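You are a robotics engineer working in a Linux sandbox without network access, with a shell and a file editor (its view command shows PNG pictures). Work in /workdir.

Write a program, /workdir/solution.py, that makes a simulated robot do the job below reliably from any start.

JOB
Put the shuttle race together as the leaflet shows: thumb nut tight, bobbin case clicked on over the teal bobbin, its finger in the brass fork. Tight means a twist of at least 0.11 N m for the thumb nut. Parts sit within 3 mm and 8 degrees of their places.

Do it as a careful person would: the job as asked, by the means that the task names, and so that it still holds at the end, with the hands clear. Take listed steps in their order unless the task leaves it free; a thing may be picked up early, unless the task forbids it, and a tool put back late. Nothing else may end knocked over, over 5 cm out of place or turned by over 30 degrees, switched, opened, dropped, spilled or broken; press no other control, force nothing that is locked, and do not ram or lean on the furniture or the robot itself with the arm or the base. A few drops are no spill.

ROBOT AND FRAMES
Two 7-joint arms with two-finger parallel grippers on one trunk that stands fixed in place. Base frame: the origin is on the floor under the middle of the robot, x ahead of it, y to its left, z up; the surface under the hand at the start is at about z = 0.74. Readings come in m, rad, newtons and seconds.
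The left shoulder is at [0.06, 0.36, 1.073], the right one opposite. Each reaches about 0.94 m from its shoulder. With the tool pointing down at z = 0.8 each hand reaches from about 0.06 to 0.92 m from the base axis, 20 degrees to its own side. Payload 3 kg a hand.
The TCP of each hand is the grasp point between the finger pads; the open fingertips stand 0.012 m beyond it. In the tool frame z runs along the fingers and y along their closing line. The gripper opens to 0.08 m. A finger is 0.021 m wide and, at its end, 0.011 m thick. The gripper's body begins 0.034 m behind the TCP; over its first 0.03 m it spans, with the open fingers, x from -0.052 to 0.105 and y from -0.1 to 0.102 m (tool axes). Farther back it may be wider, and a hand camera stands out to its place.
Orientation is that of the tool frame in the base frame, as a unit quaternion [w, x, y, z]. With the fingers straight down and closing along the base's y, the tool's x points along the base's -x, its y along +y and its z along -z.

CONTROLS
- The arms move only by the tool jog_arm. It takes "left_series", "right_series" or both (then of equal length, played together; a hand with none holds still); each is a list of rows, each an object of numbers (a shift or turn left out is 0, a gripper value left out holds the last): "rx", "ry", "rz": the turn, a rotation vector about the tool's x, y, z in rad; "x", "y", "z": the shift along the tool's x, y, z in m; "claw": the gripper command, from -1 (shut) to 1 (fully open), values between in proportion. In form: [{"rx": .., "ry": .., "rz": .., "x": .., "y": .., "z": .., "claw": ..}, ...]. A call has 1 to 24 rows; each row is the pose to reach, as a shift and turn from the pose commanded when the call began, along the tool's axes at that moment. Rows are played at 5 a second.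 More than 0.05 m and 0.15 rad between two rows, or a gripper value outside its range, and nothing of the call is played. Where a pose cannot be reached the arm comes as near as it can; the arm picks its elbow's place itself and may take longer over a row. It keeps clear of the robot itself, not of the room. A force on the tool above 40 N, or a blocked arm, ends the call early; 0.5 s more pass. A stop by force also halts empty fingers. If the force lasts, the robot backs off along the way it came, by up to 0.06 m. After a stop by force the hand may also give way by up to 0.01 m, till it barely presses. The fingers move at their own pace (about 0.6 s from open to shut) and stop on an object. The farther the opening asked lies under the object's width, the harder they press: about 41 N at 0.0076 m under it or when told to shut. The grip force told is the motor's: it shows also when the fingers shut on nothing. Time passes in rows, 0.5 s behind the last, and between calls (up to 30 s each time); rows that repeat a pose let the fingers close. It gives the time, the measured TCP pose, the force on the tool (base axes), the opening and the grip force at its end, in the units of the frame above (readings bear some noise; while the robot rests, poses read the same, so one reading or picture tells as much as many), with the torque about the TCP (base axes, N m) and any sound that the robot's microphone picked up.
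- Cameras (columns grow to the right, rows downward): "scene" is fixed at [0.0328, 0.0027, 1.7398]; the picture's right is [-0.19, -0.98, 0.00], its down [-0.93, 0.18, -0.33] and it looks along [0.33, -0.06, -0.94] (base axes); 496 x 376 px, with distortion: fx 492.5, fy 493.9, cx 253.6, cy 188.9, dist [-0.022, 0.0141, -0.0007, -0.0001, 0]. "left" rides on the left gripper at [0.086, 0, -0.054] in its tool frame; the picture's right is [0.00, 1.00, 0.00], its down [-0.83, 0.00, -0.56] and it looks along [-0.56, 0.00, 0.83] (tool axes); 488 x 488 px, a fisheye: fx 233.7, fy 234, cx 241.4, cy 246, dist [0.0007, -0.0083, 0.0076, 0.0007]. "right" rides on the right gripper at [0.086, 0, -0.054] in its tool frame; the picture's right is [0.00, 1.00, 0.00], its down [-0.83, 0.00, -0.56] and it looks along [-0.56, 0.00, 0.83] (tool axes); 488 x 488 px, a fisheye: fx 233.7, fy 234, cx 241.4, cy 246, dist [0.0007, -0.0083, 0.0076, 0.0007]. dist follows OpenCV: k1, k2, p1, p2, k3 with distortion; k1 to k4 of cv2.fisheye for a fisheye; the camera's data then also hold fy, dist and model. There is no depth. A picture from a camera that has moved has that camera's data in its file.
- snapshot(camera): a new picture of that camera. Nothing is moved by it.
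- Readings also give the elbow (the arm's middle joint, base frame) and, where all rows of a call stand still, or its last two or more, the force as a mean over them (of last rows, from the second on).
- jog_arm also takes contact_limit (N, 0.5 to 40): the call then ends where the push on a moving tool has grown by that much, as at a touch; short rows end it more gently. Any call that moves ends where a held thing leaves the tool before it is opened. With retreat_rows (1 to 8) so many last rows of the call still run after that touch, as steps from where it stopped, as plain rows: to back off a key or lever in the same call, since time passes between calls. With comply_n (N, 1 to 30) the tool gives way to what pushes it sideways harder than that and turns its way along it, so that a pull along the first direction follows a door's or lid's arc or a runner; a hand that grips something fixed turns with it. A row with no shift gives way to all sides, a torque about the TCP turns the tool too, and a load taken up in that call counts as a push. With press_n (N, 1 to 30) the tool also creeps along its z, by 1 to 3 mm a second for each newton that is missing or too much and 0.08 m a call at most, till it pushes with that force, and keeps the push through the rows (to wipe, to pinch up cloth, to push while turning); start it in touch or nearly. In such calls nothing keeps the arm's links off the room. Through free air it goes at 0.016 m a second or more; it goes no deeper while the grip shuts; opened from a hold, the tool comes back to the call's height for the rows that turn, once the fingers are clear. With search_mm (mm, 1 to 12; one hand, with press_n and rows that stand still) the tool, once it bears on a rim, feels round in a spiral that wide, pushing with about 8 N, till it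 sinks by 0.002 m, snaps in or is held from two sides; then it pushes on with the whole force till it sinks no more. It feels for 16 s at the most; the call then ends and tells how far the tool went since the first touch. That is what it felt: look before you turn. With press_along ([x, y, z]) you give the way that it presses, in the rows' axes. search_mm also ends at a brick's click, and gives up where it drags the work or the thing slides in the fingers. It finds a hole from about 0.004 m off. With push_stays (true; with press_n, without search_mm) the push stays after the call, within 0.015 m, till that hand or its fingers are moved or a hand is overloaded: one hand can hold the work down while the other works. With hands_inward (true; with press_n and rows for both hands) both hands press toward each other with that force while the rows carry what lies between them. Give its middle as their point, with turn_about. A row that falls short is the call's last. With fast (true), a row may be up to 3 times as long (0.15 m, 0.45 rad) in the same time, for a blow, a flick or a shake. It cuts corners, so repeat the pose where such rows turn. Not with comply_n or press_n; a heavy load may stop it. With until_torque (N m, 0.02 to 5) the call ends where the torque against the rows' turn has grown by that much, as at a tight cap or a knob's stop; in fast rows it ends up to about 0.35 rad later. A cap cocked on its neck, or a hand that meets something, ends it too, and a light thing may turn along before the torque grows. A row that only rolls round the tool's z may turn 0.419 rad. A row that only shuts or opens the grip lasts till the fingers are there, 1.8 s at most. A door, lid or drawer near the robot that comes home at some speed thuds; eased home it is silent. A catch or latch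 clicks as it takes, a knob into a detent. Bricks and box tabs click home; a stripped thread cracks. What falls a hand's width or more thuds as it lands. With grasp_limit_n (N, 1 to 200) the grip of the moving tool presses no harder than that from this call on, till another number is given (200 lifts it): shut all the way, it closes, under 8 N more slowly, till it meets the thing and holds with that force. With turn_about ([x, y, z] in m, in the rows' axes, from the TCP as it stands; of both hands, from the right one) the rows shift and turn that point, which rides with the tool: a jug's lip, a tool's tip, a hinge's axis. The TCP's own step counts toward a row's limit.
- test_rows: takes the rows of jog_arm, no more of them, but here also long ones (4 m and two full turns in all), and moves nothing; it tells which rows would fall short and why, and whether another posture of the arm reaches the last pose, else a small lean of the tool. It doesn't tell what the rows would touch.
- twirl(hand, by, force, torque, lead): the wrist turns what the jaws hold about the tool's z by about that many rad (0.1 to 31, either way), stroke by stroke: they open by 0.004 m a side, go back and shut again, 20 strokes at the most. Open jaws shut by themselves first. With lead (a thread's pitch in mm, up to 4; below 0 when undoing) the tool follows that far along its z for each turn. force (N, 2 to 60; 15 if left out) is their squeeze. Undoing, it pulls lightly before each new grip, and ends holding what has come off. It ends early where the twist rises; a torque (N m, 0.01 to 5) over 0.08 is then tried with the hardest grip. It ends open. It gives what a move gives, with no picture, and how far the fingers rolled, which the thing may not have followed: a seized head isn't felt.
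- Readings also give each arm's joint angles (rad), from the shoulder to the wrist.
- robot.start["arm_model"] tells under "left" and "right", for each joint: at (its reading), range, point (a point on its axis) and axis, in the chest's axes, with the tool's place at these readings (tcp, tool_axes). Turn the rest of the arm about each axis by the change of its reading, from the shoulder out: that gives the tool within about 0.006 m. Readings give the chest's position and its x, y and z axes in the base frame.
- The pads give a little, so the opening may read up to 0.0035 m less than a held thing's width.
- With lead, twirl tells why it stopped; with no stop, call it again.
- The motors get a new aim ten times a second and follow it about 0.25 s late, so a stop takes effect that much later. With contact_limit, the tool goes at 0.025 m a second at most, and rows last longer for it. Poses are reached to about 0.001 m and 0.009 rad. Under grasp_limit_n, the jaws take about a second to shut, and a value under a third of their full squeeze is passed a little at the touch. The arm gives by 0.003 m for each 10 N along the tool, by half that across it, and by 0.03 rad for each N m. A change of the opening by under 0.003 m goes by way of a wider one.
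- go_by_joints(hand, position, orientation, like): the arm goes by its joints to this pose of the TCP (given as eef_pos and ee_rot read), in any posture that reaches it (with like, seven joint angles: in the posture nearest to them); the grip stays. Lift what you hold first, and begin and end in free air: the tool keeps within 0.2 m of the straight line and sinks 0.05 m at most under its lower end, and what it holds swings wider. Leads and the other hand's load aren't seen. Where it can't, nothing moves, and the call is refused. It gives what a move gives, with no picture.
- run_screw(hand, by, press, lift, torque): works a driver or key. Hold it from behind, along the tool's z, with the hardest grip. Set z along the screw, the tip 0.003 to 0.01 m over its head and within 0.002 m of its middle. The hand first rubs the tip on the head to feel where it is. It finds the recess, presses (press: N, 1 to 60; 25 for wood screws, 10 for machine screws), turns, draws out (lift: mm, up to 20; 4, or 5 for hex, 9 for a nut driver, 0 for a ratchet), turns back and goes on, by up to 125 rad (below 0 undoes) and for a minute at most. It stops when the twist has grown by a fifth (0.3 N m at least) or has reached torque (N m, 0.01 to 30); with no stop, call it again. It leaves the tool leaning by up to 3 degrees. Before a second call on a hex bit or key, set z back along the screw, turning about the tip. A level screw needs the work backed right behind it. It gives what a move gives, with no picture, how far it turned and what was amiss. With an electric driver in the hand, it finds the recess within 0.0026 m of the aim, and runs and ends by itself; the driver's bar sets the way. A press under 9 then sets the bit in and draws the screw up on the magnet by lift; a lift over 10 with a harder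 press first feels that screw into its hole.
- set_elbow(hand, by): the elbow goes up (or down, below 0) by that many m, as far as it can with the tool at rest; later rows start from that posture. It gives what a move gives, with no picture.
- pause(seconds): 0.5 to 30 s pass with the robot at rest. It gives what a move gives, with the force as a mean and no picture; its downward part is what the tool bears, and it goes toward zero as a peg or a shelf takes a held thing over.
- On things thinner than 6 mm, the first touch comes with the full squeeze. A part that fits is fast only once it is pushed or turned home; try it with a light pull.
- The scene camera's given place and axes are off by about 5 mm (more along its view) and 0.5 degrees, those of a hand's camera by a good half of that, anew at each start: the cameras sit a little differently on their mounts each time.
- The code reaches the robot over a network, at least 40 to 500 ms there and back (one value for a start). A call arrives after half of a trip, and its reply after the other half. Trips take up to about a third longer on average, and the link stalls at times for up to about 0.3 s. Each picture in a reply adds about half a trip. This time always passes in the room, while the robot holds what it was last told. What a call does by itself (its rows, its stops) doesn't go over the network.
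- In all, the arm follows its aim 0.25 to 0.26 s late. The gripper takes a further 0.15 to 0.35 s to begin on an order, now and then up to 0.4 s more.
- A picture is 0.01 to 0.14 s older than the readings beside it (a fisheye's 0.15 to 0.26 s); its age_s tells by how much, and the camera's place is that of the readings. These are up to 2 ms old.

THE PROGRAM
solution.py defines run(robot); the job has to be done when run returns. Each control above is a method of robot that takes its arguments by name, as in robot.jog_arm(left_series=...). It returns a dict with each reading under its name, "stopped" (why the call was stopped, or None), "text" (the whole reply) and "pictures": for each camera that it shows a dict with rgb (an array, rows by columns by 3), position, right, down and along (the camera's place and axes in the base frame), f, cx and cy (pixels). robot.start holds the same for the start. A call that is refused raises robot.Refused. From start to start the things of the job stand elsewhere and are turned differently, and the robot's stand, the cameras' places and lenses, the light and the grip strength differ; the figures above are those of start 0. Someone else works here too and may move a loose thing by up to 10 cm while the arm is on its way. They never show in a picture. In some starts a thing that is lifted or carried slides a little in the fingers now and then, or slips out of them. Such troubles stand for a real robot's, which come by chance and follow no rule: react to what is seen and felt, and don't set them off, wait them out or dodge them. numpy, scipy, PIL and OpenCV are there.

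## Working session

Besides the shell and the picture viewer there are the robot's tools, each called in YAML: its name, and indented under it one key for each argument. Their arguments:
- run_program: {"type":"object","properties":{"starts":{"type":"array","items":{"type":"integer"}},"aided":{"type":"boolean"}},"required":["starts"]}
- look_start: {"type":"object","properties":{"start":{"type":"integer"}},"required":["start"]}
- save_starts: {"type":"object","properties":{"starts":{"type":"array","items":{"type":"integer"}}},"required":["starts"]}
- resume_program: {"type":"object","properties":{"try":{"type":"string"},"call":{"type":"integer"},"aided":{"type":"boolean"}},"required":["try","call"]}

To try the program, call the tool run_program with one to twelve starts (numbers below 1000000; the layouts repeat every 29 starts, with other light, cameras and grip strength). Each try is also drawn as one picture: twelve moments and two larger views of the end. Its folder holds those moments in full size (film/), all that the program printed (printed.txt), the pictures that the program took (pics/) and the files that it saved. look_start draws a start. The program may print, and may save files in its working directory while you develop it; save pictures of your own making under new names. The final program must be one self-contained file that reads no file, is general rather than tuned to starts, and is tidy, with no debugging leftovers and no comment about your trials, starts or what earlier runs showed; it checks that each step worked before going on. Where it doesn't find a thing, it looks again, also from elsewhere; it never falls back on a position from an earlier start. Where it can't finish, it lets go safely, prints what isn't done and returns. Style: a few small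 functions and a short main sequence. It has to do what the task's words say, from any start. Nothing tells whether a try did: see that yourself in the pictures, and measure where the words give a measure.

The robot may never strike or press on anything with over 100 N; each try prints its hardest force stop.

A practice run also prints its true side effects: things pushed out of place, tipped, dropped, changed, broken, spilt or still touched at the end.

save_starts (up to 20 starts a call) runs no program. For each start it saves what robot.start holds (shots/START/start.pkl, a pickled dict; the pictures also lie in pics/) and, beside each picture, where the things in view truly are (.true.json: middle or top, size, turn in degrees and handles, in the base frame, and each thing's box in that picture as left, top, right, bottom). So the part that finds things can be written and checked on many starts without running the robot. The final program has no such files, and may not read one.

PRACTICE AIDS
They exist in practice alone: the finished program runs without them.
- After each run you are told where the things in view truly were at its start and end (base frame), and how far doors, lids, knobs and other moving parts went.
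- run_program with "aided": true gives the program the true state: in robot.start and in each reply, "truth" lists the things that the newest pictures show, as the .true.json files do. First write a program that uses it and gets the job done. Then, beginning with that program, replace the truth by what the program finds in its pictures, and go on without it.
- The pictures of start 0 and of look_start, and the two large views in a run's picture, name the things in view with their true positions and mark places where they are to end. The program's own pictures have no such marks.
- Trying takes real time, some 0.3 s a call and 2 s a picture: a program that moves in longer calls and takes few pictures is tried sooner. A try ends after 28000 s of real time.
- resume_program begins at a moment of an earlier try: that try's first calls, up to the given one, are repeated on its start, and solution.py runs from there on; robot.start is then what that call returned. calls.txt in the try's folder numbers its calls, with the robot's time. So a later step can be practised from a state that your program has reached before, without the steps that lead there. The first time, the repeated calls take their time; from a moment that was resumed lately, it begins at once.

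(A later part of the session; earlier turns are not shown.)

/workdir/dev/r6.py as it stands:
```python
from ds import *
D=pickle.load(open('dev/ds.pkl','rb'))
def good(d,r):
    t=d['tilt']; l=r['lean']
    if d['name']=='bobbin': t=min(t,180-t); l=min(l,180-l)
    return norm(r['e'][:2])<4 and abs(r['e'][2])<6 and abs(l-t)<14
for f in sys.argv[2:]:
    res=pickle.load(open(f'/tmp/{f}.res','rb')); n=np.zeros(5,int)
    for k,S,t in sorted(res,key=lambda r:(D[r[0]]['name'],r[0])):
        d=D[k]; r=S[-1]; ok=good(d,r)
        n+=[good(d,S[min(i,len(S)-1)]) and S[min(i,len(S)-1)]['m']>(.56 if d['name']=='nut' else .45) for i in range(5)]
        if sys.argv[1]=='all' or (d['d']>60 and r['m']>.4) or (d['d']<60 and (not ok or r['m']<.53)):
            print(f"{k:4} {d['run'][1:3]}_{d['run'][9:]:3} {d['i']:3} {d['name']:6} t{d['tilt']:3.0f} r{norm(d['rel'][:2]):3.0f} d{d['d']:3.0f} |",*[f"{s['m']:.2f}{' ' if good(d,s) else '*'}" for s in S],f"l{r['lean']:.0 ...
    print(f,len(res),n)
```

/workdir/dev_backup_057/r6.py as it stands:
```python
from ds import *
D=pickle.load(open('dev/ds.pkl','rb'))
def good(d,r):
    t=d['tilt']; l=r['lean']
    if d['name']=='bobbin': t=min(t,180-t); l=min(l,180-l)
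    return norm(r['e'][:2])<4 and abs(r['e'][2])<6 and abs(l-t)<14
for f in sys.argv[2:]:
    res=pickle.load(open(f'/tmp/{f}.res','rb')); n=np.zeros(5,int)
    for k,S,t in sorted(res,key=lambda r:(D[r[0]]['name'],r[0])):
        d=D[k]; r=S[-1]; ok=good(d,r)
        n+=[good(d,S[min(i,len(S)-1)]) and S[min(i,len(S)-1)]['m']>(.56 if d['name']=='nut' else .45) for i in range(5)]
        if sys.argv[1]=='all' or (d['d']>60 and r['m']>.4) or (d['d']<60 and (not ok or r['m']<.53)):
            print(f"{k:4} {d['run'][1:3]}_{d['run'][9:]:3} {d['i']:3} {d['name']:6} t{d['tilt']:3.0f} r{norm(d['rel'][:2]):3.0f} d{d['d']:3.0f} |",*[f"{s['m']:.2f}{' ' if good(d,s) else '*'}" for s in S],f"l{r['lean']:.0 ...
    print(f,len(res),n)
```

run_program:
  starts: [130,131,132,133,134,135,136,137]
  aided: true

```text
start 130: the program ran to its end; ended at 723 s after 355 calls; force stops 0; side effects: none; picture: runs/057_start130/film.png
truly, at the start (base frame, m): shuttle race middle [0.375, 0.329, 0.761], turned 95.0 degrees; shuttle hook middle [0.412, -0.094, 0.755], turned -143.0 degrees; teal bobbin middle [0.309, 0.238, 0.746], turned 66.0 degrees; race ring middle [0.348, 0.197, 0.746], turned -4.0 degrees; thumb nut middle [0.507, -0.187, 0.748], turned 143.0 degrees; bobbin case middle [0.286, -0.047, 0.749], turned -164.0 degrees; leaflet middle [0.664, 0.124, 0.873], turned -83.0 degrees; shuttle parts tray middle [0.425, -0.06, 0.747], turned -90.0 degrees; yellow t-shirt middle [0.656, 0.499, 0.777]; green long-sleeved top middle [0.653, -0.303, 0.769]
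truly, at the end (base frame, m): shuttle race middle [0.374, 0.328, 0.761], turned 95.0 degrees; shuttle hook middle [0.371, 0.329, 0.771], turned 95.0 degrees; teal bobbin middle [0.374, 0.329, 0.77], turned 61.0 degrees; race ring middle [0.374, 0.328, 0.774], turned 95.0 degrees; thumb nut middle [0.371, 0.365, 0.781], turned 177.0 degrees; bobbin case middle [0.369, 0.328, 0.773], turned 96.0 degrees
Looking again: the nut is no longer there.
The shuttle race is together.

start 131: the program ran to its end; ended at 716 s after 360 calls; force stops 0; side effects: none; picture: runs/057_start131/film.png
truly, at the start (base frame, m): shuttle race middle [0.531, 0.155, 0.761], turned 43.0 degrees; shuttle hook middle [0.505, -0.06, 0.755], turned 50.0 degrees; teal bobbin middle [0.717, -0.062, 0.746], turned -139.0 degrees; race ring middle [0.475, -0.18, 0.753], turned -84.0 degrees; thumb nut middle [0.651, 0.133, 0.748], turned -171.0 degrees; bobbin case middle [0.656, -0.186, 0.749], turned -46.0 degrees; shuttle parts tray middle [0.575, -0.06, 0.747], turned -90.0 degrees; yellow t-shirt middle [0.806, 0.499, 0.777]; leaflet middle [0.868, 0.161, 0.873], turned -86.0 degrees; green long-sleeved top middle [0.803, -0.303, 0.769]
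truly, at the end (base frame, m): shuttle race middle [0.531, 0.156, 0.761], turned 43.0 degrees; shuttle hook middle [0.528, 0.159, 0.771], turned 42.0 degrees; teal bobbin middle [0.53, 0.156, 0.77], turned -114.0 degrees; race ring middle [0.53, 0.156, 0.774], turned 43.0 degrees; thumb nut middle [0.557, 0.181, 0.781], turned 164.0 degrees; bobbin case middle [0.526, 0.161, 0.773], turned 41.0 degrees
The shuttle race is together.

start 132: the program ran to its end; ended at 739 s after 357 calls; force stops 0; side effects: none; picture: runs/057_start132/film.png
truly, at the start (base frame, m): shuttle race middle [0.444, 0.183, 0.761], turned 11.0 degrees; shuttle hook middle [0.376, -0.273, 0.749], turned 151.0 degrees; teal bobbin middle [0.488, 0.059, 0.746], turned 136.0 degrees; race ring middle [0.51, -0.203, 0.756], turned -64.0 degrees; thumb nut middle [0.611, -0.246, 0.748], turned -36.0 degrees; bobbin case middle [0.59, 0.223, 0.749], turned 110.0 degrees; shuttle parts tray middle [0.475, -0.11, 0.747], turned -90.0 degrees; leaflet middle [0.758, -0.008, 0.873], turned -88.0 degrees; green long-sleeved top middle [0.703, -0.353, 0.769]; yellow t-shirt middle [0.706, 0.45, 0.777]
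truly, at the end (base frame, m): shuttle race middle [0.443, 0.185, 0.761], turned 11.0 degrees; shuttle hook middle [0.443, 0.188, 0.771], turned 10.0 degrees; race ring middle [0.442, 0.185, 0.774], turned 11.0 degrees; thumb nut middle [0.479, 0.192, 0.781], turned -9.0 degrees; bobbin case middle [0.442, 0.191, 0.773], turned 12.0 degrees
Looking again: stopped in row 6 (right hand): the held thing left the tool; the commanded pose is now the measured one.
Looking again: stopped in row 18 (right hand): the held thing left the tool; the commanded pose is now the measured one.
The shuttle race is together.

start 133: the program ran to its end; ended at 861 s after 407 calls; force stops 0; side effects: none; picture: runs/057_start133/film.png
truly, at the start (base frame, m): shuttle race middle [0.465, 0.223, 0.761], turned 105.0 degrees; shuttle hook middle [0.647, -0.133, 0.749], turned -108.0 degrees; teal bobbin middle [0.458, -0.059, 0.752], turned 116.0 degrees; race ring middle [0.5, 0.061, 0.746], turned -145.0 degrees; thumb nut middle [0.394, 0.07, 0.748], turned -12.0 degrees; bobbin case middle [0.547, -0.095, 0.755], turned -41.0 degrees; shuttle parts tray middle [0.525, -0.11, 0.747], turned -90.0 degrees; green long-sleeved top middle [0.753, -0.353, 0.769]; leaflet middle [0.802, 0.118, 0.873], turned -92.0 degrees; yellow t-shirt middle [0.756, 0.449, 0.777]
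truly, at the end (base frame, m): shuttle race middle [0.464, 0.223, 0.761], turned 106.0 degrees; shuttle hook middle [0.461, 0.221, 0.771], turned 107.0 degrees; race ring middle [0.464, 0.222, 0.774], turned 106.0 degrees; thumb nut middle [0.454, 0.258, 0.781], turned -10.0 degrees; bobbin case middle [0.459, 0.221, 0.773], turned 105.0 degrees
Looking again: the hook slipped out.
The shuttle race is together.

start 134: the program ran to its end; ended at 607 s after 325 calls; force stops 0; side effects: none; picture: runs/057_start134/film.png
truly, at the start (base frame, m): shuttle race middle [0.412, 0.064, 0.761], turned -96.0 degrees; shuttle hook middle [0.591, -0.088, 0.749], turned 180.0 degrees; teal bobbin middle [0.398, -0.219, 0.746], turned -73.0 degrees; race ring middle [0.539, -0.385, 0.755], turned -110.0 degrees; thumb nut middle [0.631, -0.278, 0.748], turned -170.0 degrees; bobbin case middle [0.445, -0.072, 0.749], turned -11.0 degrees; shuttle parts tray middle [0.525, -0.26, 0.747], turned -90.0 degrees; green long-sleeved top middle [0.753, -0.503, 0.769]; yellow t-shirt middle [0.756, 0.3, 0.777]; leaflet middle [0.816, -0.12, 0.873], turned -84.0 degrees
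truly, at the end (base frame, m): shuttle race middle [0.411, 0.063, 0.761], turned -96.0 degrees; shuttle hook middle [0.415, 0.064, 0.771], turned -97.0 degrees; teal bobbin middle [0.412, 0.064, 0.77], turned -57.0 degrees; race ring middle [0.412, 0.063, 0.774], turned -96.0 degrees; thumb nut middle [0.408, 0.026, 0.781], turned -160.0 degrees; bobbin case middle [0.417, 0.063, 0.773], turned -98.0 degrees
The shuttle race is together.

start 135: the program ran to its end; ended at 812 s after 374 calls; force stops 0; side effects: none; picture: runs/057_start135/film.png
truly, at the start (base frame, m): shuttle race middle [0.406, 0.115, 0.761], turned -95.0 degrees; shuttle hook middle [0.318, 0.058, 0.749], turned 52.0 degrees; teal bobbin middle [0.368, -0.363, 0.746], turned 31.0 degrees; race ring middle [0.264, -0.216, 0.746], turned 65.0 degrees; thumb nut middle [0.552, -0.149, 0.748], turned -68.0 degrees; bobbin case middle [0.364, -0.235, 0.755], turned 73.0 degrees; green long-sleeved top middle [0.653, -0.453, 0.769]; leaflet middle [0.716, -0.087, 0.873], turned -95.0 degrees; shuttle parts tray middle [0.4, -0.203, 0.747], turned -94.0 degrees; yellow t-shirt middle [0.656, 0.35, 0.777]
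truly, at the end (base frame, m): shuttle race middle [0.445, 0.155, 0.761], turned -96.0 degrees; shuttle hook middle [0.449, 0.155, 0.771], turned -97.0 degrees; race ring middle [0.445, 0.155, 0.774], turned -96.0 degrees; thumb nut middle [0.442, 0.118, 0.781], turned -73.0 degrees; bobbin case middle [0.452, 0.155, 0.773], turned -95.0 degrees
The shuttle race is together.

start 136: the program ran to its end; ended at 714 s after 328 calls; force stops 0; side effects: none; picture: runs/057_start136/film.png
truly, at the start (base frame, m): shuttle race middle [0.477, 0.112, 0.761], turned 99.0 degrees; shuttle hook middle [0.548, -0.144, 0.749], turned -12.0 degrees; teal bobbin middle [0.315, -0.093, 0.746], turned 18.0 degrees; race ring middle [0.455, -0.038, 0.76], turned 68.0 degrees; thumb nut middle [0.47, -0.178, 0.754], turned 87.0 degrees; bobbin case middle [0.3, -0.041, 0.749], turned -164.0 degrees; leaflet middle [0.707, 0.05, 0.873], turned -85.0 degrees; yellow t-shirt middle [0.656, 0.45, 0.777]; green long-sleeved top middle [0.653, -0.353, 0.769]; shuttle parts tray middle [0.432, -0.108, 0.747], turned -93.0 degrees
truly, at the end (base frame, m): shuttle race middle [0.477, 0.111, 0.761], turned 100.0 degrees; shuttle hook middle [0.474, 0.11, 0.771], turned 103.0 degrees; race ring middle [0.478, 0.111, 0.774], turned 100.0 degrees; thumb nut middle [0.471, 0.148, 0.781], turned 102.0 degrees; bobbin case middle [0.471, 0.11, 0.773], turned 99.0 degrees
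The shuttle race is together.

start 137: the program ran to its end; ended at 748 s after 367 calls; force stops 0; side effects: none; picture: runs/057_start137/film.png
truly, at the start (base frame, m): shuttle race middle [0.572, 0.211, 0.761], turned -148.0 degrees; shuttle hook middle [0.709, -0.095, 0.749], turned -34.0 degrees; teal bobbin middle [0.594, -0.255, 0.752], turned -96.0 degrees; race ring middle [0.528, -0.152, 0.752], turned -34.0 degrees; thumb nut middle [0.613, -0.032, 0.748], turned -136.0 degrees; bobbin case middle [0.511, -0.331, 0.749], turned 119.0 degrees; shuttle parts tray middle [0.575, -0.16, 0.747], turned -90.0 degrees; yellow t-shirt middle [0.806, 0.4, 0.777]; green long-sleeved top middle [0.803, -0.403, 0.769]; leaflet middle [0.873, -0.033, 0.873], turned -91.0 degrees
truly, at the end (base frame, m): shuttle race middle [0.572, 0.211, 0.761], turned -149.0 degrees; shuttle hook middle [0.573, 0.208, 0.771], turned -151.0 degrees; race ring middle [0.572, 0.211, 0.774], turned -149.0 degrees; thumb nut middle [0.54, 0.191, 0.781], turned -136.0 degrees; bobbin case middle [0.575, 0.206, 0.773], turned -148.0 degrees
The shuttle race is together.
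```

```bash
cd /workdir; cat /tmp/neg2.out; python3 dev/r6.py some neg2 | tail -30; for d in runs/057_*; do echo == $d; grep -E "last turn|press |PRINT|SHORT|unwind|turn up|  jog" $d/log.txt | cut -c1-200; done
```

```text
real	8m51.359s
user	7m49.676s
sys	0m1.388s
 627 47_9    25 bobbin t  0 r121 d 62 | 0.02* 0.22* 0.30* 0.40* 0.47* l59 e2.5,3.0 c0.65 seat120 7s
 932 52_66   25 bobbin t  0 r179 d 62 | 0.44* 0.44* 0.44* 0.44* 0.44* l0 e62.1,-0.3 c0.46 seat122 8s
 183 44_28  109 nut    t  0 r462 d615 | 0.37* 0.40* 0.45* 0.47* 0.47* l97 e619.4,741.3 c0.26 seat218 7s
 195 44_28  149 nut    t  0 r462 d647 | 0.35* 0.45* 0.46* 0.47* 0.47* l87 e648.9,743.5 c0.25 seat328 7s
 211 44_28  189 nut    t  0 r462 d647 | 0.36* 0.40* 0.48* 0.49* 0.49* l92 e628.9,743.1 c0.37 seat294 7s
 212 44_28  199 nut    t  0 r462 d623 | 0.34* 0.41* 0.45* 0.47* 0.47* l86 e619.3,741.1 c0.27 seat218 7s
 225 44_28  233 nut    t  0 r462 d618 | 0.35* 0.41* 0.47* 0.47* 0.47* l96 e619.2,741.3 c0.28 seat217 7s
 240 44_28  281 nut    t  0 r462 d638 | 0.40* 0.43* 0.45* 0.45* 0.45* l19 e617.7,743.3 c0.22 seat220 6s
 242 44_28  285 nut    t  0 r462 d622 | 0.37* 0.47* 0.47* 0.47* 0.47* l87 e619.3,740.2 c0.27 seat219 7s
 269 44_28  363 nut    t  0 r462 d623 | 0.34* 0.40* 0.47* 0.47* 0.47* l87 e619.2,741.7 c0.26 seat218 7s
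 272 44_28  369 nut    t  0 r462 d646 | 0.33* 0.44* 0.45* 0.45* 0.45* l88 e649.7,742.5 c0.26 seat329 7s
 284 44_28  412 nut    t  0 r462 d617 | 0.32* 0.37* 0.39* 0.43* 0.43* l96 e617.7,740.0 c0.28 seat220 7s
1018 53_119  63 nut    t 90 r130 d241 | 0.28* 0.39* 0.39* 0.43* 0.43* l81 e227.4,-2.0 c0.26 seat360 7s
1119 53_122  59 nut    t 90 r 76 d503 | 0.32* 0.41* 0.43* 0.43* 0.43* l73 e502.6,-0.3 c0.20 seat485 7s
neg2 51 [0 0 0 0 0]
== runs/057_start130
[0 c2 6s]   SHORT right [ 420.2 -360.4 1379.5] -44.94 [ 0.52 -0.51 -0.32  1.73 -0.16  1.9   0.18] : row 1
[4 c20 34s]   SHORT right [ 605.2 -340.5 1026.9] -47.05 [ 0.52  0.04 -0.49  2.14  0.03  0.96  0.02] : row 1
[7 c30 47s]   SHORT right [ 395.4 -339.   902. ] -48.48 [ 0.52 -0.26 -0.5   2.8  -0.16  0.76  0.18] : row 1
[10 c41 78s]   SHORT right [303.6 312.6 820.8] 75.24 [ 1.1   0.84  0.15  1.48 -0.15  0.84 -2.02] : row 1
[12 c51 98s]   SHORT left [349.2 264.6 822.1] -67.46 [ 0.75 -0.05 -0.47  3.01 -0.13  0.18 -1.88] : row 1
[13 c55 104s]   SHORT left [387.6 255.2 821.5] -18.02 [ 0.75  0.04 -0.42  2.89  0.06  0.22 -1.14] : row 1
[14 c59 111s]   SHORT left [439.4 366.9 820.4] 73.39 [ 0.77  0.15 -0.7   2.77  0.36  0.28  0.24] : row 1
[15 c63 116s]   SHORT left [373.1 327.3 820.5] 70.07 [ 0.88 -0.02 -0.81  2.98 -0.1   0.17  0.51] : row 1
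[16 c67 140s]   SHORT left [ 419.7  358.3 1379.8] 45.27 [ 0.56 -0.51 -0.34  1.73 -0.18  1.9   0.2 ] : row 1
[40 c174 352s] PRINT Looking again: the nut is no longer there.
[48 c216 450s]   SHORT left [371.  365.2 808.8] -0.52 [ 0.51  0.04 -0.49  2.98  0.12  0.13 -0.87] : row 1
[49 c225 463s]   SHORT left [408.7 311.9 811. ] -1.05 [ 0.6   0.1  -0.41  2.85  0.21  0.2  -0.95] : row 1
[50 c229 468s]   SHORT left [380.4 360.6 810.9] 20.77 [ 0.59  0.04 -0.55  2.95  0.17  0.15 -0.55] : row 1
[51 c233 475s]   SHORT left [371.5 364.3 813. ] 129.75 [ 0.69  0.02 -0.69  2.98  0.04  0.14  1.45] : row 1
[52 c293 600s] last turn  19.0 [-0.07, -0.05, 0.11] ('true', array([37.1, -0.2, 33. , 82. ]), 0) [ 0.3  0.2 -0.   0.6  0.   0. ]
[54 c305 623s]   SHORT right [316.7  12.6 810.7] -40.43 [ 0.38  0.32  0.51  2.53 -0.45  0.36  0.24] : row 1
[55 c309 627s]   SHORT right [289.8 -32.3 810.7] -39.96 [ 0.33  0.22  0.54  2.7  -0.42  0.28  0.21] : row 1
[56 c313 636s]   SHORT right [284.  -41.7 783.1] 46.06 [ 0.36  0.31  0.45  2.69 -0.67  0.22 -1.1 ] : row 1
[59 c333 683s]   SHORT right [310.2 339.1 811.3] 55.05 [ 1.04  0.96  0.25  1.31 -0.26  0.91 -1.62] : row 1
[62 c344 702s] press 8 0.4 ['snap'] ('true', array([ 0.5, -0.8, 24. ,  1. ]), 0)
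[64 c351 712s] PRINT The shuttle race is together.
== runs/057_start131
[10 c40 74s]   SHORT right [454.3 164.4 820.8] 74.49 [ 0.67  0.69  0.27  1.78 -0.26  0.71 -1.93] : row 1
[14 c57 107s]   SHORT left [599.7 171.6 821. ] 75.61 [ 0.79  0.52 -0.44  2.12  0.41  0.57  0.26] : row 1
[15 c61 112s]   SHORT left [532.7 153.1 819.4] 69.9 [ 0.86  0.4  -0.41  2.32  0.35  0.47  0.19] : row 1
[43 c194 404s]   SHORT left [574.8 119.6 811.4] -4.69 [ 0.18  0.5   0.24  2.14 -0.23  0.52 -0.7 ] : row 1
[46 c262 540s] last turn  18.5 [-0.03, -0.04, 0.13] ('true', array([ 36.1,   0.6,  33. , 121. ]), 0) [-0.3 -0.3 -0.   0.6  0.   0. ]
[63 c350 697s] press 8 0.5 ['snap'] ('true', array([-0.4,  1.3, 24. , -2. ]), 0)
[65 c357 706s] PRINT The shuttle race is together.
== runs/057_start132
[10 c37 71s]   SHORT right [368.2 184.  821.6] 74.42 [ 0.84  0.6   0.21  1.92 -0.2   0.64 -1.96] : row 1
[14 c51 100s]   SHORT left [518.5 197.1 820.7] 74.89 [ 0.85  0.35 -0.46  2.42  0.38  0.43  0.25] : row 1
[15 c56 106s]   SHORT left [444.7 182.8 820.1] 69.96 [ 0.94  0.21 -0.45  2.63  0.28  0.33  0.24] : row 1
[20 c80 179s]   SHORT left [444.3 189.1 809.5] 80.0 [ 0.9   0.24 -0.41  2.64  0.34  0.29  0.36] : row 1
[21 c89 192s]   SHORT left [508.4 195.  810.2] 75.3 [ 0.83  0.36 -0.42  2.45  0.38  0.39  0.26] : row 1
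[39 c171 371s]   SHORT right [ 603.1 -244.5  785.8] -66.22 [ 0.5   0.54 -0.26  2.18  0.19  0.44  0.27] : row 1
[41 c181 388s]   jog stopped in row 6 (right hand): the held thing left the tool; the commanded pose is now the measured one [  90.48 -364.15   28.15    2.72   -0.39   33.09] {'contact_limit': 8} at [
[41 c181 388s] PRINT Looking again: stopped in row 6 (right hand): the held thing left the tool; the commanded pose is now the measured one.
[45 c202 434s]   jog stopped in row 18 (right hand): the held thing left the tool; the commanded pose is now the measured one [ 25.1  -96.02  31.4   -0.04  -0.7   10.1 ] {'contact_limit': 8} at [508.5
[45 c202 434s] PRINT Looking again: stopped in row 18 (right hand): the held thing left the tool; the commanded pose is now the measured one.
[52 c239 496s]   SHORT right [480.3 190.5 811.9] 129.9 [ 0.69  0.8   0.26  1.6  -0.27  0.77 -2.9 ] : row 1
[53 c296 613s] last turn  18.8 [-0.05, 0.04, 0.05] ('true', array([ 36.7,   0. ,  33. , -21. ]), 0) [-0.4  0.2 -0.   0.   0.   0. ]
[63 c345 719s] press 8 0.6 ['snap'] ('true', array([ 0.3,  0.3, 24. ,  1. ]), 0)
[65 c353 728s] PRINT The shuttle race is together.
[65 c356 738s]   SHORT left [ 420.4  359.1 1380.7] 45.26 [ 0.5  -0.5  -0.31  1.72 -0.15  1.9   0.18] : row 1
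== runs/057_start133
[9 c35 68s]   SHORT right [428.  286.9 821.4] 14.63 [ 0.78  0.97  0.39  1.29 -0.39  0.95 -0.85] : row 1
[10 c39 75s]   SHORT right [390.6 223.4 821.2] 74.77 [ 0.8   0.72  0.28  1.71 -0.28  0.74 -1.92] : row 1
[14 c56 107s]   SHORT left [537.3 242.2 820.6] 75.08 [ 0.72  0.35 -0.43  2.41  0.36  0.43  0.27] : row 1
[15 c61 113s]   SHORT left [463.5 223.2 821.2] 70.61 [ 0.8   0.21 -0.42  2.63  0.27  0.33  0.25] : row 1
[16 c65 137s]   SHORT left [ 421.6  359.7 1381.6] 44.93 [ 0.51 -0.5  -0.32  1.72 -0.16  1.9   0.18] : row 1
[20 c86 188s]   SHORT right [460.3 221.8 807.9] 94.93 [ 0.86  0.83  0.13  1.52 -0.14  0.81 -2.36] : row 1
[21 c88 189s] PRINT Looking again: the hook slipped out.
[54 c237 503s]   SHORT left [329.6  66.7 810.2] -83.23 [ 0.29  0.21  0.46  2.71 -0.36  0.26 -1.98] : row 1
[55 c241 508s]   SHORT left [383.6  66.9 810. ] -78.82 [ 0.27  0.27  0.4   2.59 -0.34  0.32 -1.92] : row 1
[65 c350 710s] last turn  18.9 [0.03, -0.03, 0.05] ('true', array([  36.4,   -0. ,   33. , -116. ]), 0) [-0.1 -0.7  0.  -0.2  0.   0. ]
[75 c395 822s] press 8 0.5 ['snap'] ('true', array([-0.6, -0.4, 24. , -1. ]), 0)
[77 c404 832s] PRINT The shuttle race is together.
== runs/057_start134
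[9 c33 59s]   SHORT right [440.6 130.9 820.3] -31.96 [ 0.59  0.61  0.33  1.93 -0.31  0.65 -0.03] : row 1
[10 c37 66s]   SHORT right [337.2  67.8 821.5] 73.24 [ 0.65  0.37  0.31  2.35 -0.25  0.45 -1.88] : row 1
[14 c53 95s]   SHORT left [489.7  59.  821.6] 75.31 [ 1.13  0.43 -0.48  2.29  0.41  0.5   0.24] : row 1
[15 c57 99s]   SHORT left [409.8  67.  821.1] 70.13 [ 1.22  0.28 -0.46  2.53  0.34  0.38  0.2 ] : row 1
[17 c65 126s]   SHORT left [601.9 -85.9 809.7] 79.75 [ 0.9   0.83 -0.26  1.55  0.26  0.8   0.46] : row 1
[45 c198 377s]   SHORT right [409.   27.5 812.5] 130.08 [ 0.3   0.45  0.49  2.29 -0.45  0.48 -2.74] : row 1
[46 c260 496s] last turn  18.7 [0.03, -0.01, 0.06] ('true', array([ 37.1,   0.9,  33. , -64. ]), 0) [ 1.1  0.8 -0.   0.4  0.   0. ]
[57 c313 588s] press 8 0.4 ['snap'] ('true', array([-0.9,  1.2, 24. , -2. ]), 0)
[59 c322 597s] PRINT The shuttle race is together.
== runs/057_start135
[10 c39 80s]   SHORT right [372.8 157.3 820.5] 74.1 [ 0.7   0.57  0.32  2.   -0.3   0.61 -1.88] : row 1
[14 c54 112s]   SHORT left [516.2 162.2 820.1] 75.09 [ 0.99  0.39 -0.53  2.38  0.44  0.46  0.21] : row 1
[15 c59 119s]   SHORT left [447.7 153.  819.9] 69.89 [ 1.07  0.26 -0.51  2.58  0.37  0.35  0.17] : row 1
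[18 c69 154s]   SHORT left [ 420.   356.7 1381.5] 45.64 [ 0.25 -0.47 -0.15  1.72 -0.07  1.89  0.09] : row 1
[20 c83 188s]   SHORT right [452.5 154.5 809.6] -12.61 [ 1.28  0.71 -0.38  1.8   0.39  0.7  -0.81] : row 1
[25 c113 255s]   SHORT right [ 413.  -317.7  812.3] -7.42 [ 0.95  0.14 -0.72  2.84  0.45  0.22 -0.98] : row 1
[26 c117 260s]   SHORT right [ 377.2 -361.9  809.6] -30.29 [ 1.01  0.07 -0.9   2.95  0.41  0.16 -0.55] : row 1
[32 c149 343s]   SHORT right [ 419.5 -359.5 1380.5] -44.97 [ 0.35 -0.49 -0.22  1.73 -0.11  1.89  0.12] : row 1
[34 c158 368s]   SHORT left [ 241.1 -207.5  781.2] -87.41 [ 1.15  0.62  0.11  2.02 -0.12  0.5  -2.23] : row 1
[36 c171 405s]   SHORT left [470.1 152.7 810.7] 66.77 [ 1.13  0.35 -0.58  2.5   0.51  0.4   0.01] : row 1
[37 c180 422s]   SHORT left [511.3 152.2 810.8] 66.86 [ 0.89  0.39 -0.4   2.38  0.37  0.42  0.11] : row 1
[48 c237 527s]   SHORT left [441.9 119.9 812. ] 129.47 [ 0.82  0.27 -0.22  2.55  0.18  0.33  1.35] : row 1
[49 c298 664s] last turn  19.4 [0.0, 0.02, 0.06] ('true', array([37.1,  0.9, 33. , 23. ]), 0) [0.8 0.2 0.  0.4 0.  0. ]
[53 c316 696s]   SHORT left [ 368.  -236.9  789.6] -48.73 [ 0.87  0.8   0.26  1.67 -0.33  0.74 -1.42] : row 1
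[55 c329 731s]   SHORT left [448.1 154.8 812.2] 106.58 [ 0.99  0.27 -0.43  2.58  0.37  0.33  0.81] : row 1
[56 c336 741s]   SHORT left [447.2 155.9 811.5] 106.98 [ 0.98  0.27 -0.43  2.58  0.37  0.32  0.81] : row 1
[57 c343 752s]   SHORT left [447.  154.8 812.2] 107.12 [ 0.98  0.27 -0.43  2.58  0.36  0.33  0.82] : row 1
[58 c352 768s]   SHORT left [497.5 193.8 810.9] 102.78 [ 0.87  0.34 -0.45  2.48  0.38  0.38  0.74] : row 1
[59 c356 773s]   SHORT left [455.8 158.9 810.8] 99.48 [ 0.93  0.28 -0.4   2.57  0.34  0.33  0.71] : row 1
[61 c363 790s] press 8 0.5 ['snap'] ('true', array([-0.6,  1.2, 24. ,  1. ]), 0)
[63 c371 800s] PRINT The shuttle race is together.
== runs/057_start136
[10 c37 73s]   SHORT right [405.7 118.5 821.3] 74.2 [ 0.63  0.54  0.31  2.05 -0.28  0.59 -1.89] : row 1
[14 c54 107s]   SHORT left [551.  117.7 821.3] 75.62 [ 0.87  0.46 -0.39  2.21  0.34  0.52  0.29] : row 1
[47 c202 448s]   SHORT left [471.  146.7 812.9] 129.91 [ 0.98  0.32 -0.44  2.5   0.39  0.38  1.2 ] : row 1
[48 c263 576s] last turn  18.5 [0.05, -0.04, 0.12] ('true', array([37.5, -0.5, 33. ,  2. ]), 0) [ 0.7  0.1  0.  -0.7  0.   0. ]
[59 c316 669s] press 8 0.6 ['snap'] ('true', array([-0. ,  0.3, 24. , -1. ]), 0)
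[61 c325 679s] PRINT The shuttle race is together.
== runs/057_start137
[9 c36 67s]   SHORT right [519.2 257.8 821.4] 24.8 [ 0.69  1.08  0.4   1.09 -0.41  1.04 -1.05] : row 1
[10 c40 73s]   SHORT right [497.3 220.7 821.4] 75.22 [ 0.74  0.88  0.24  1.42 -0.24  0.87 -1.97] : row 1
[14 c58 106s]   SHORT left [643.2 235.6 820.1] 75.68 [ 0.41  0.54 -0.2   2.04  0.18  0.58  0.41] : row 1
[21 c93 199s]   SHORT left [539.7 155.2 812.2] -53.21 [ 0.24  0.4   0.15  2.31 -0.13  0.43 -1.63] : row 1
[29 c131 281s]   SHORT left [548.6  37.6 777.8] -1.6 [ 0.28  0.63  0.29  2.05 -0.35  0.52 -0.57] : row 1
[38 c176 376s]   SHORT left [574.2 211.7 807. ] -87.34 [-0.2   0.48  0.44  2.24 -0.44  0.5  -2.  ] : row 1
[39 c185 391s]   SHORT left [514.9 179.6 810.3] -84.52 [ 0.15  0.35  0.2   2.42 -0.18  0.39 -2.13] : row 1
[48 c226 464s]   SHORT left [541.  191.9 811.8] 130.02 [ 0.71  0.4  -0.34  2.35  0.31  0.43  1.26] : row 1
[49 c287 588s] last turn  18.5 [0.02, 0.02, 0.13] ('true', array([37.2, -0.2, 33. , 13. ]), 0) [ 0.3  0.3 -0.   0.5  0.   0. ]
[63 c355 729s] press 8 0.7 ['snap'] ('true', array([ 0.1,  0. , 24. ,  1. ]), 0)
[65 c364 738s] PRINT The shuttle race is together.
```

```bash
cd /workdir; for s in 130 132 133 134; do echo == $s; grep -E "stroke|last turn" runs/057_start$s/log.txt | cut -c1-200; done; tail -5 runs/057_start132/calls.txt; ls runs/057_start132 | grep -v pkl
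```

```text
== 130
[52 c239 485s] stroke 240.08 0 18.5 19.2 [-0.01, -0.03, 0.04] [ 0.15 -0.62 24.7 ] ('true', array([  37.2,    0.8,   37. , -139. ]), 0) [-0.7  0.2 -0.   0.6  0.   0. ]
[52 c244 496s] stroke 480.2 0 18.6 19.1 [-0.01, 0.02, -0.04] [ 0.35 -0.64 24.5 ] ('true', array([ 37.2,   0.8,  37. , -20. ]), 0) [-0.7  0.2 -0.   0.6  0.   0. ]
[52 c249 507s] stroke 720.31 0 18.7 19.2 [-0.01, 0.0, 0.02] [ 0.35 -0.64 24.  ] ('true', array([37.2,  0.8, 36. , 99. ]), 0) [-0.7  0.2 -0.   0.6  0.   0. ]
[52 c254 518s] stroke 960.65 0 18.7 19.2 [-0.02, -0.03, -0.02] [ 0.36 -0.44 23.5 ] ('true', array([  37.1,   -0.2,   36. , -141. ]), 0) [ 0.3  0.2 -0.   0.6  0.   0. ]
[52 c259 529s] stroke 1200.65 0 18.9 17.5 [-0.03, 0.02, -0.03] [ 0.47 -0.35 23.  ] ('true', array([ 37.1,  -0.9,  35. , -23. ]), 0) [ 0.3  0.2 -0.  -0.4  0.   0. ]
[52 c264 540s] stroke 1440.59 0 18.5 18.8 [0.06, -0.02, 0.04] [ 0.19 -0.12 22.4 ] ('true', array([37.1, -0.9, 35. , 97. ]), 0) [ 0.3  0.2 -0.  -0.4  0.   0. ]
[52 c269 551s] stroke 1680.92 0 18.7 19.7 [0.02, 0.04, -0.01] [ 0.31  0.07 22.1 ] ('true', array([  37.1,   -0.9,   34. , -143. ]), 0) [ 0.3  0.2 -0.  -0.4  0.   0. ]
[52 c274 562s] stroke 1921.35 0 18.6 18.5 [0.01, -0.03, -0.03] [ 0.19 -1.22 20.9 ] ('true', array([ 37.2,   0.8,  33. , -23. ]), 0) [-0.7  0.2 -0.   0.6  0.   0. ]
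[52 c279 573s] stroke 2161.58 0 18.5 18.5 [0.05, -0.03, 0.09] [ 0.36 -0.54 20.9 ] ('true', array([37.2,  0.8, 33. , 98. ]), 0) [-0.7  0.2 -0.   0.6  0.   0. ]
[52 c284 582s] stroke 2181.58 1 18.5 18.9 [0.0, 0.06, 0.11] [ 0.08 -0.31 21.1 ] ('true', array([37.2,  0.8, 33. , 87. ]), 0) [-0.7  0.2 -0.   0.6  0.   0. ]
[52 c288 588s] stroke 2201.58 2 18.8 18.2 [-0.03, 0.0, 0.09] [-0.02 -0.3  20.4 ] ('true', array([37.1, -0.2, 33. , 83. ]), 0) [ 0.3  0.2 -0.   0.6  0.   0. ]
[52 c292 594s] stroke 2221.58 3 19.1 16.7 [-0.07, -0.05, 0.14] [ 0.36 -0.54 20.3 ] ('true', array([37.1, -0.2, 33. , 83. ]), 0) [ 0.3  0.2 -0.   0.6  0.   0. ]
[52 c293 600s] last turn  19.0 [-0.07, -0.05, 0.11] ('true', array([37.1, -0.2, 33. , 82. ]), 0) [ 0.3  0.2 -0.   0.6  0.   0. ]
== 132
[53 c246 506s] stroke 240.21 0 18.8 22.0 [-0.03, -0.01, 0.03] [ 0.79 -0.45 24.  ] ('true', array([ 37.7,  -0.2,  37. , 122. ]), 0) [-0.4  0.2 -0.   0.   0.   0. ]
[53 c251 517s] stroke 480.34 0 19.0 21.8 [-0.05, 0.03, 0.0] [ 0.42 -0.27 23.5 ] ('true', array([  36.7,    0. ,   37. , -118. ]), 0) [-0.4  0.2 -0.   0.   0.   0. ]
[53 c256 528s] stroke 720.69 0 18.6 22.2 [0.02, 0.02, 0.02] [ 0.65 -0.11 23.  ] ('true', array([36.7,  0. , 36. ,  1. ]), 0) [-0.4  0.2 -0.   0.   0.   0. ]
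[53 c261 538s] stroke 960.96 0 19.1 22.8 [0.0, -0.01, 0.0] [ 0.42  0.24 22.6 ] ('true', array([ 36.7,   0. ,  36. , 120. ]), 0) [-0.4  0.2 -0.   0.   0.   0. ]
[53 c266 549s] stroke 1201.15 0 18.8 23.4 [-0.02, 0.02, -0.03] [-0.09  0.24 22.1 ] ('true', array([  36.7,    0. ,   35. , -121. ]), 0) [-0.4  0.2 -0.   0.   0.   0. ]
[53 c271 561s] stroke 1441.03 0 18.8 22.8 [-0.05, 0.03, 0.01] [ 0.7  -0.43 20.8 ] ('true', array([36.7,  0. , 35. , -1. ]), 0) [-0.4  0.2 -0.   0.   0.   0. ]
[53 c276 572s] stroke 1681.17 0 19.0 22.5 [0.04, 0.03, -0.04] [ 0.34 -0.16 20.7 ] ('true', array([ 36.7,   0. ,  34. , 117. ]), 0) [-0.4  0.2 -0.   0.   0.   0. ]
[53 c281 582s] stroke 1921.3 0 18.8 22.2 [0.06, -0.1, 0.01] [ 0.44 -0.17 20.4 ] ('true', array([  36.7,    0. ,   33. , -124. ]), 0) [-0.4  0.2 -0.   0.   0.   0. ]
[53 c286 593s] stroke 2161.52 1 18.4 22.8 [0.01, -0.02, -0.05] [ 0.48 -0.49 19.8 ] ('true', array([36.7,  0. , 33. , -6. ]), 0) [-0.4  0.2 -0.   0.   0.   0. ]
[53 c291 602s] stroke 2181.52 2 18.7 22.6 [0.01, 0.03, 0.01] [ 0.4  -0.37 19.8 ] ('true', array([ 36.7,   0. ,  33. , -15. ]), 0) [-0.4  0.2 -0.   0.   0.   0. ]
[53 c295 607s] stroke 2201.52 3 18.8 22.4 [0.01, -0.04, 0.08] [ 0.83 -0.25 19.3 ] ('true', array([ 36.7,   0. ,  33. , -20. ]), 0) [-0.4  0.2 -0.   0.   0.   0. ]
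[53 c296 613s] last turn  18.8 [-0.05, 0.04, 0.05] ('true', array([ 36.7,   0. ,  33. , -21. ]), 0) [-0.4  0.2 -0.   0.   0.   0. ]
== 133
[65 c295 597s] stroke 240.06 0 18.9 19.9 [0.01, -0.05, 0.0] [ 0.33  0.13 23.9 ] ('true', array([37.4, -0.3, 37. , 26. ]), 0) [-0.1  0.3  0.  -0.2  0.   0. ]
[65 c300 608s] stroke 480.09 0 19.1 20.1 [0.0, -0.03, 0.03] [ 0.11  0.09 24.3 ] ('true', array([ 37.4,  -0.3,  37. , 148. ]), 0) [ 0.9  0.3  0.  -0.2  0.   0. ]
[65 c305 619s] stroke 720.05 0 18.9 20.1 [0.0, 0.05, -0.06] [-0.14  0.68 23.5 ] ('true', array([ 37.4,  -0.3,  36. , -91. ]), 0) [ 0.9  0.3  0.  -0.2  0.   0. ]
[65 c310 629s] stroke 960.71 0 18.7 20.3 [-0.05, -0.02, 0.03] [-0.22  0.39 22.8 ] ('true', array([37.4, -0.3, 36. , 29. ]), 0) [-0.1  0.3  0.  -0.2  0.   0. ]
[65 c315 640s] stroke 1200.97 0 19.0 20.1 [0.04, -0.03, 0.01] [ 0.37  0.64 22.3 ] ('true', array([ 37.4,  -0.3,  35. , 151. ]), 0) [-0.1  0.3  0.  -0.2  0.   0. ]
[65 c320 651s] stroke 1441.51 0 18.7 19.7 [0.0, 0.01, -0.02] [-0.04  0.65 22.4 ] ('true', array([ 37.6,   0.7,  35. , -86. ]), 0) [-0.1  0.3  0.  -0.2  0.   0. ]
[65 c325 662s] stroke 1681.76 0 18.6 20.0 [-0.02, 0.03, -0.02] [ 0.22  0.47 21.2 ] ('true', array([37.6,  0.7, 34. , 37. ]), 0) [-0.1  0.3  0.  -0.2  0.   0. ]
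[65 c330 672s] stroke 1922.25 0 18.4 20.1 [-0.02, -0.01, 0.02] [ 0.34  0.54 20.7 ] ('true', array([ 37.4,  -0.3,  34. , 157. ]), 0) [ 0.9  0.3  0.  -0.2  0.   0. ]
[65 c335 683s] stroke 2162.39 0 18.6 19.7 [0.0, 0.03, -0.05] [-0.02  0.02 20.4 ] ('true', array([ 37.4,  -0.3,  33. , -81. ]), 0) [-0.1  0.3  0.  -0.2  0.   0. ]
[65 c340 692s] stroke 2191.85 1 18.8 19.6 [0.05, -0.03, 0.07] [ 0.55 -0.56 20.6 ] ('true', array([  37.4,   -0.3,   33. , -111. ]), 0) [-0.1  0.3  0.  -0.2  0.   0. ]
[65 c345 698s] stroke 2211.85 2 18.4 19.5 [-0.04, 0.01, 0.04] [-0.47  0.25 19.  ] ('true', array([  37.4,   -0.3,   33. , -115. ]), 0) [-0.1  0.3  0.  -0.2  0.   0. ]
[65 c349 704s] stroke 2231.85 3 18.9 19.6 [0.0, 0.05, 0.09] [ 0.15 -0.13 20.9 ] ('true', array([  36.4,   -0. ,   33. , -115. ]), 0) [-0.1 -0.7  0.  -0.2  0.   0. ]
[65 c350 710s] last turn  18.9 [0.03, -0.03, 0.05] ('true', array([  36.4,   -0. ,   33. , -116. ]), 0) [-0.1 -0.7  0.  -0.2  0.   0. ]
== 134
[46 c205 387s] stroke 240.45 0 18.6 20.8 [-0.04, -0.01, 0.0] [ 0.5   0.06 24.2 ] ('true', array([37.2, -0.1, 37. , 93. ]), 0) [ 0.1 -0.2 -0.   0.4  0.   0. ]
[46 c210 397s] stroke 480.86 0 18.7 20.8 [0.0, 0.06, -0.03] [ 0.15 -0.47 23.3 ] ('true', array([  36.1,    0.1,   37. , -148. ]), 0) [ 0.1  0.8 -0.  -0.6  0.   0. ]
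[46 c215 407s] stroke 721.2 0 18.7 20.3 [-0.05, 0.05, 0.0] [ 0.39  0.15 23.3 ] ('true', array([ 36.1,   0.1,  36. , -27. ]), 0) [ 0.1  0.8 -0.  -0.6  0.   0. ]
[46 c220 418s] stroke 961.73 0 18.7 20.7 [-0.05, -0.01, -0.02] [ 0.57  0.37 22.7 ] ('true', array([36.1,  0.1, 36. , 93. ]), 0) [ 0.1  0.8 -0.  -0.6  0.   0. ]
[46 c225 428s] stroke 1202.11 0 18.5 20.0 [-0.02, -0.07, 0.0] [ 0.22 -0.16 21.  ] ('true', array([  37.2,   -0.8,   35. , -147. ]), 0) [ 0.1 -0.2 -0.  -0.6  0.   0. ]
[46 c230 439s] stroke 1442.36 0 18.9 20.2 [-0.02, -0.02, -0.03] [ 0.23 -0.26 21.  ] ('true', array([ 36.2,  -0.8,  35. , -27. ]), 0) [ 0.1  0.8 -0.  -0.6  0.   0. ]
[46 c235 450s] stroke 1682.56 0 18.7 20.3 [0.01, 0.01, -0.01] [ 0.59  0.17 20.6 ] ('true', array([37.2, -0.8, 34. , 94. ]), 0) [ 0.1  0.8 -0.  -0.6  0.   0. ]
[46 c240 460s] stroke 1922.91 0 18.6 20.8 [-0.07, 0.06, -0.01] [ 0.54 -0.33 19.7 ] ('true', array([  37.2,   -0.8,   34. , -147. ]), 0) [ 0.1  0.8 -0.  -0.6  0.   0. ]
[46 c245 470s] stroke 2163.36 0 18.8 20.0 [0.03, -0.01, 0.01] [ 0.2  -0.97 19.4 ] ('true', array([ 36.2,  -0.8,  33. , -27. ]), 0) [ 0.1  0.8 -0.  -0.6  0.   0. ]
[46 c250 479s] stroke 2196.01 1 18.6 20.5 [-0.03, -0.07, 0.1] [ 0.31 -0.06 19.5 ] ('true', array([ 36.2,  -0.8,  33. , -60. ]), 0) [ 0.1  0.8 -0.  -0.6  0.   0. ]
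[46 c255 485s] stroke 2216.01 2 19.0 20.9 [-0.05, -0.04, 0.07] [ 0.65 -0.42 18.6 ] ('true', array([ 37.2,  -0.8,  33. , -64. ]), 0) [ 0.1  0.8 -0.  -0.6  0.   0. ]
[46 c259 490s] stroke 2236.01 3 18.7 20.4 [-0.09, 0.02, 0.04] [-0.01  0.21 19.4 ] ('true', array([ 37.1,   0.2,  33. , -65. ]), 0) [ 1.1  0.8 -0.  -0.6  0.   0. ]
[46 c260 496s] last turn  18.7 [0.03, -0.01, 0.06] ('true', array([ 37.1,   0.9,  33. , -64. ]), 0) [ 1.1  0.8 -0.   0.4  0.   0. ]
353 728.2 s snapshot
354 732.2 s jog_arm
355 736.5 s jog_arm
356 737.7 s set_elbow
357 739.1 s jog_arm
calls.txt
film
film.png
log.txt
pics
printed.txt
solution.py
```

```bash
cd /workdir; ls dev; grep -l "until_torque" dev/exp*.py; ls runs | sed 's/_start.*//' | uniq | tr '\n' ' '
```

```text
X.pkl
alt.py
build.py
c1_shapes.py
c2_vision.py
c3_search.py
c4_hand.py
c5_look.py
c6_steps.py
col.py
collect.py
dbg.py
ds.pkl
ds.py
ed.py
exp1.py
exp2.py
exp20.py
exp21.py
exp22.py
exp23.py
exp24.py
exp25.py
exp3.py
exp4.py
exp48.py
exp5.py
exp50.py
exp55.py
exp56.py
expT.py
fit0.py
g1.py
g2.py
g3.py
geo.py
h1.py
j.py
k1.py
k10.py
k11.py
k2.py
k3.py
k4.py
k5.py
k6.py
k7.py
k8.py
k9.py
layouts.txt
leaf.py
lib0.py
measure.py
mos.py
old
parts.py
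parts2.py
r2.pkl
r2.py
r3.py
r4.py
r5.py
r6.py
r7.py
r8.py
refit.py
s1.py
s2.py
s3.py
s4.py
s5.py
seat.pkl
sheet.py
t.py
t1.py
t10.py
t11.py
t12.py
t13.py
t14.py
t15.py
t16.py
t17.py
t18.py
t19.py
t2.py
t3.py
t4.py
t5.py
t6.py
t7.py
t8.py
t9.py
v1.py
v2.py
dev/exp1.py
dev/exp2.py
dev/exp48.py
002 004 005 006 007 008 009 010 011 012 013 014 015 016 017 018 019 020 021 022 023 024 025 026 027 028 029 030 031 032 033 034 035 036 037 038 039 040 041 042 043 044 045 046 047 048 049 050 051 052 053 054 055 056 057 
```

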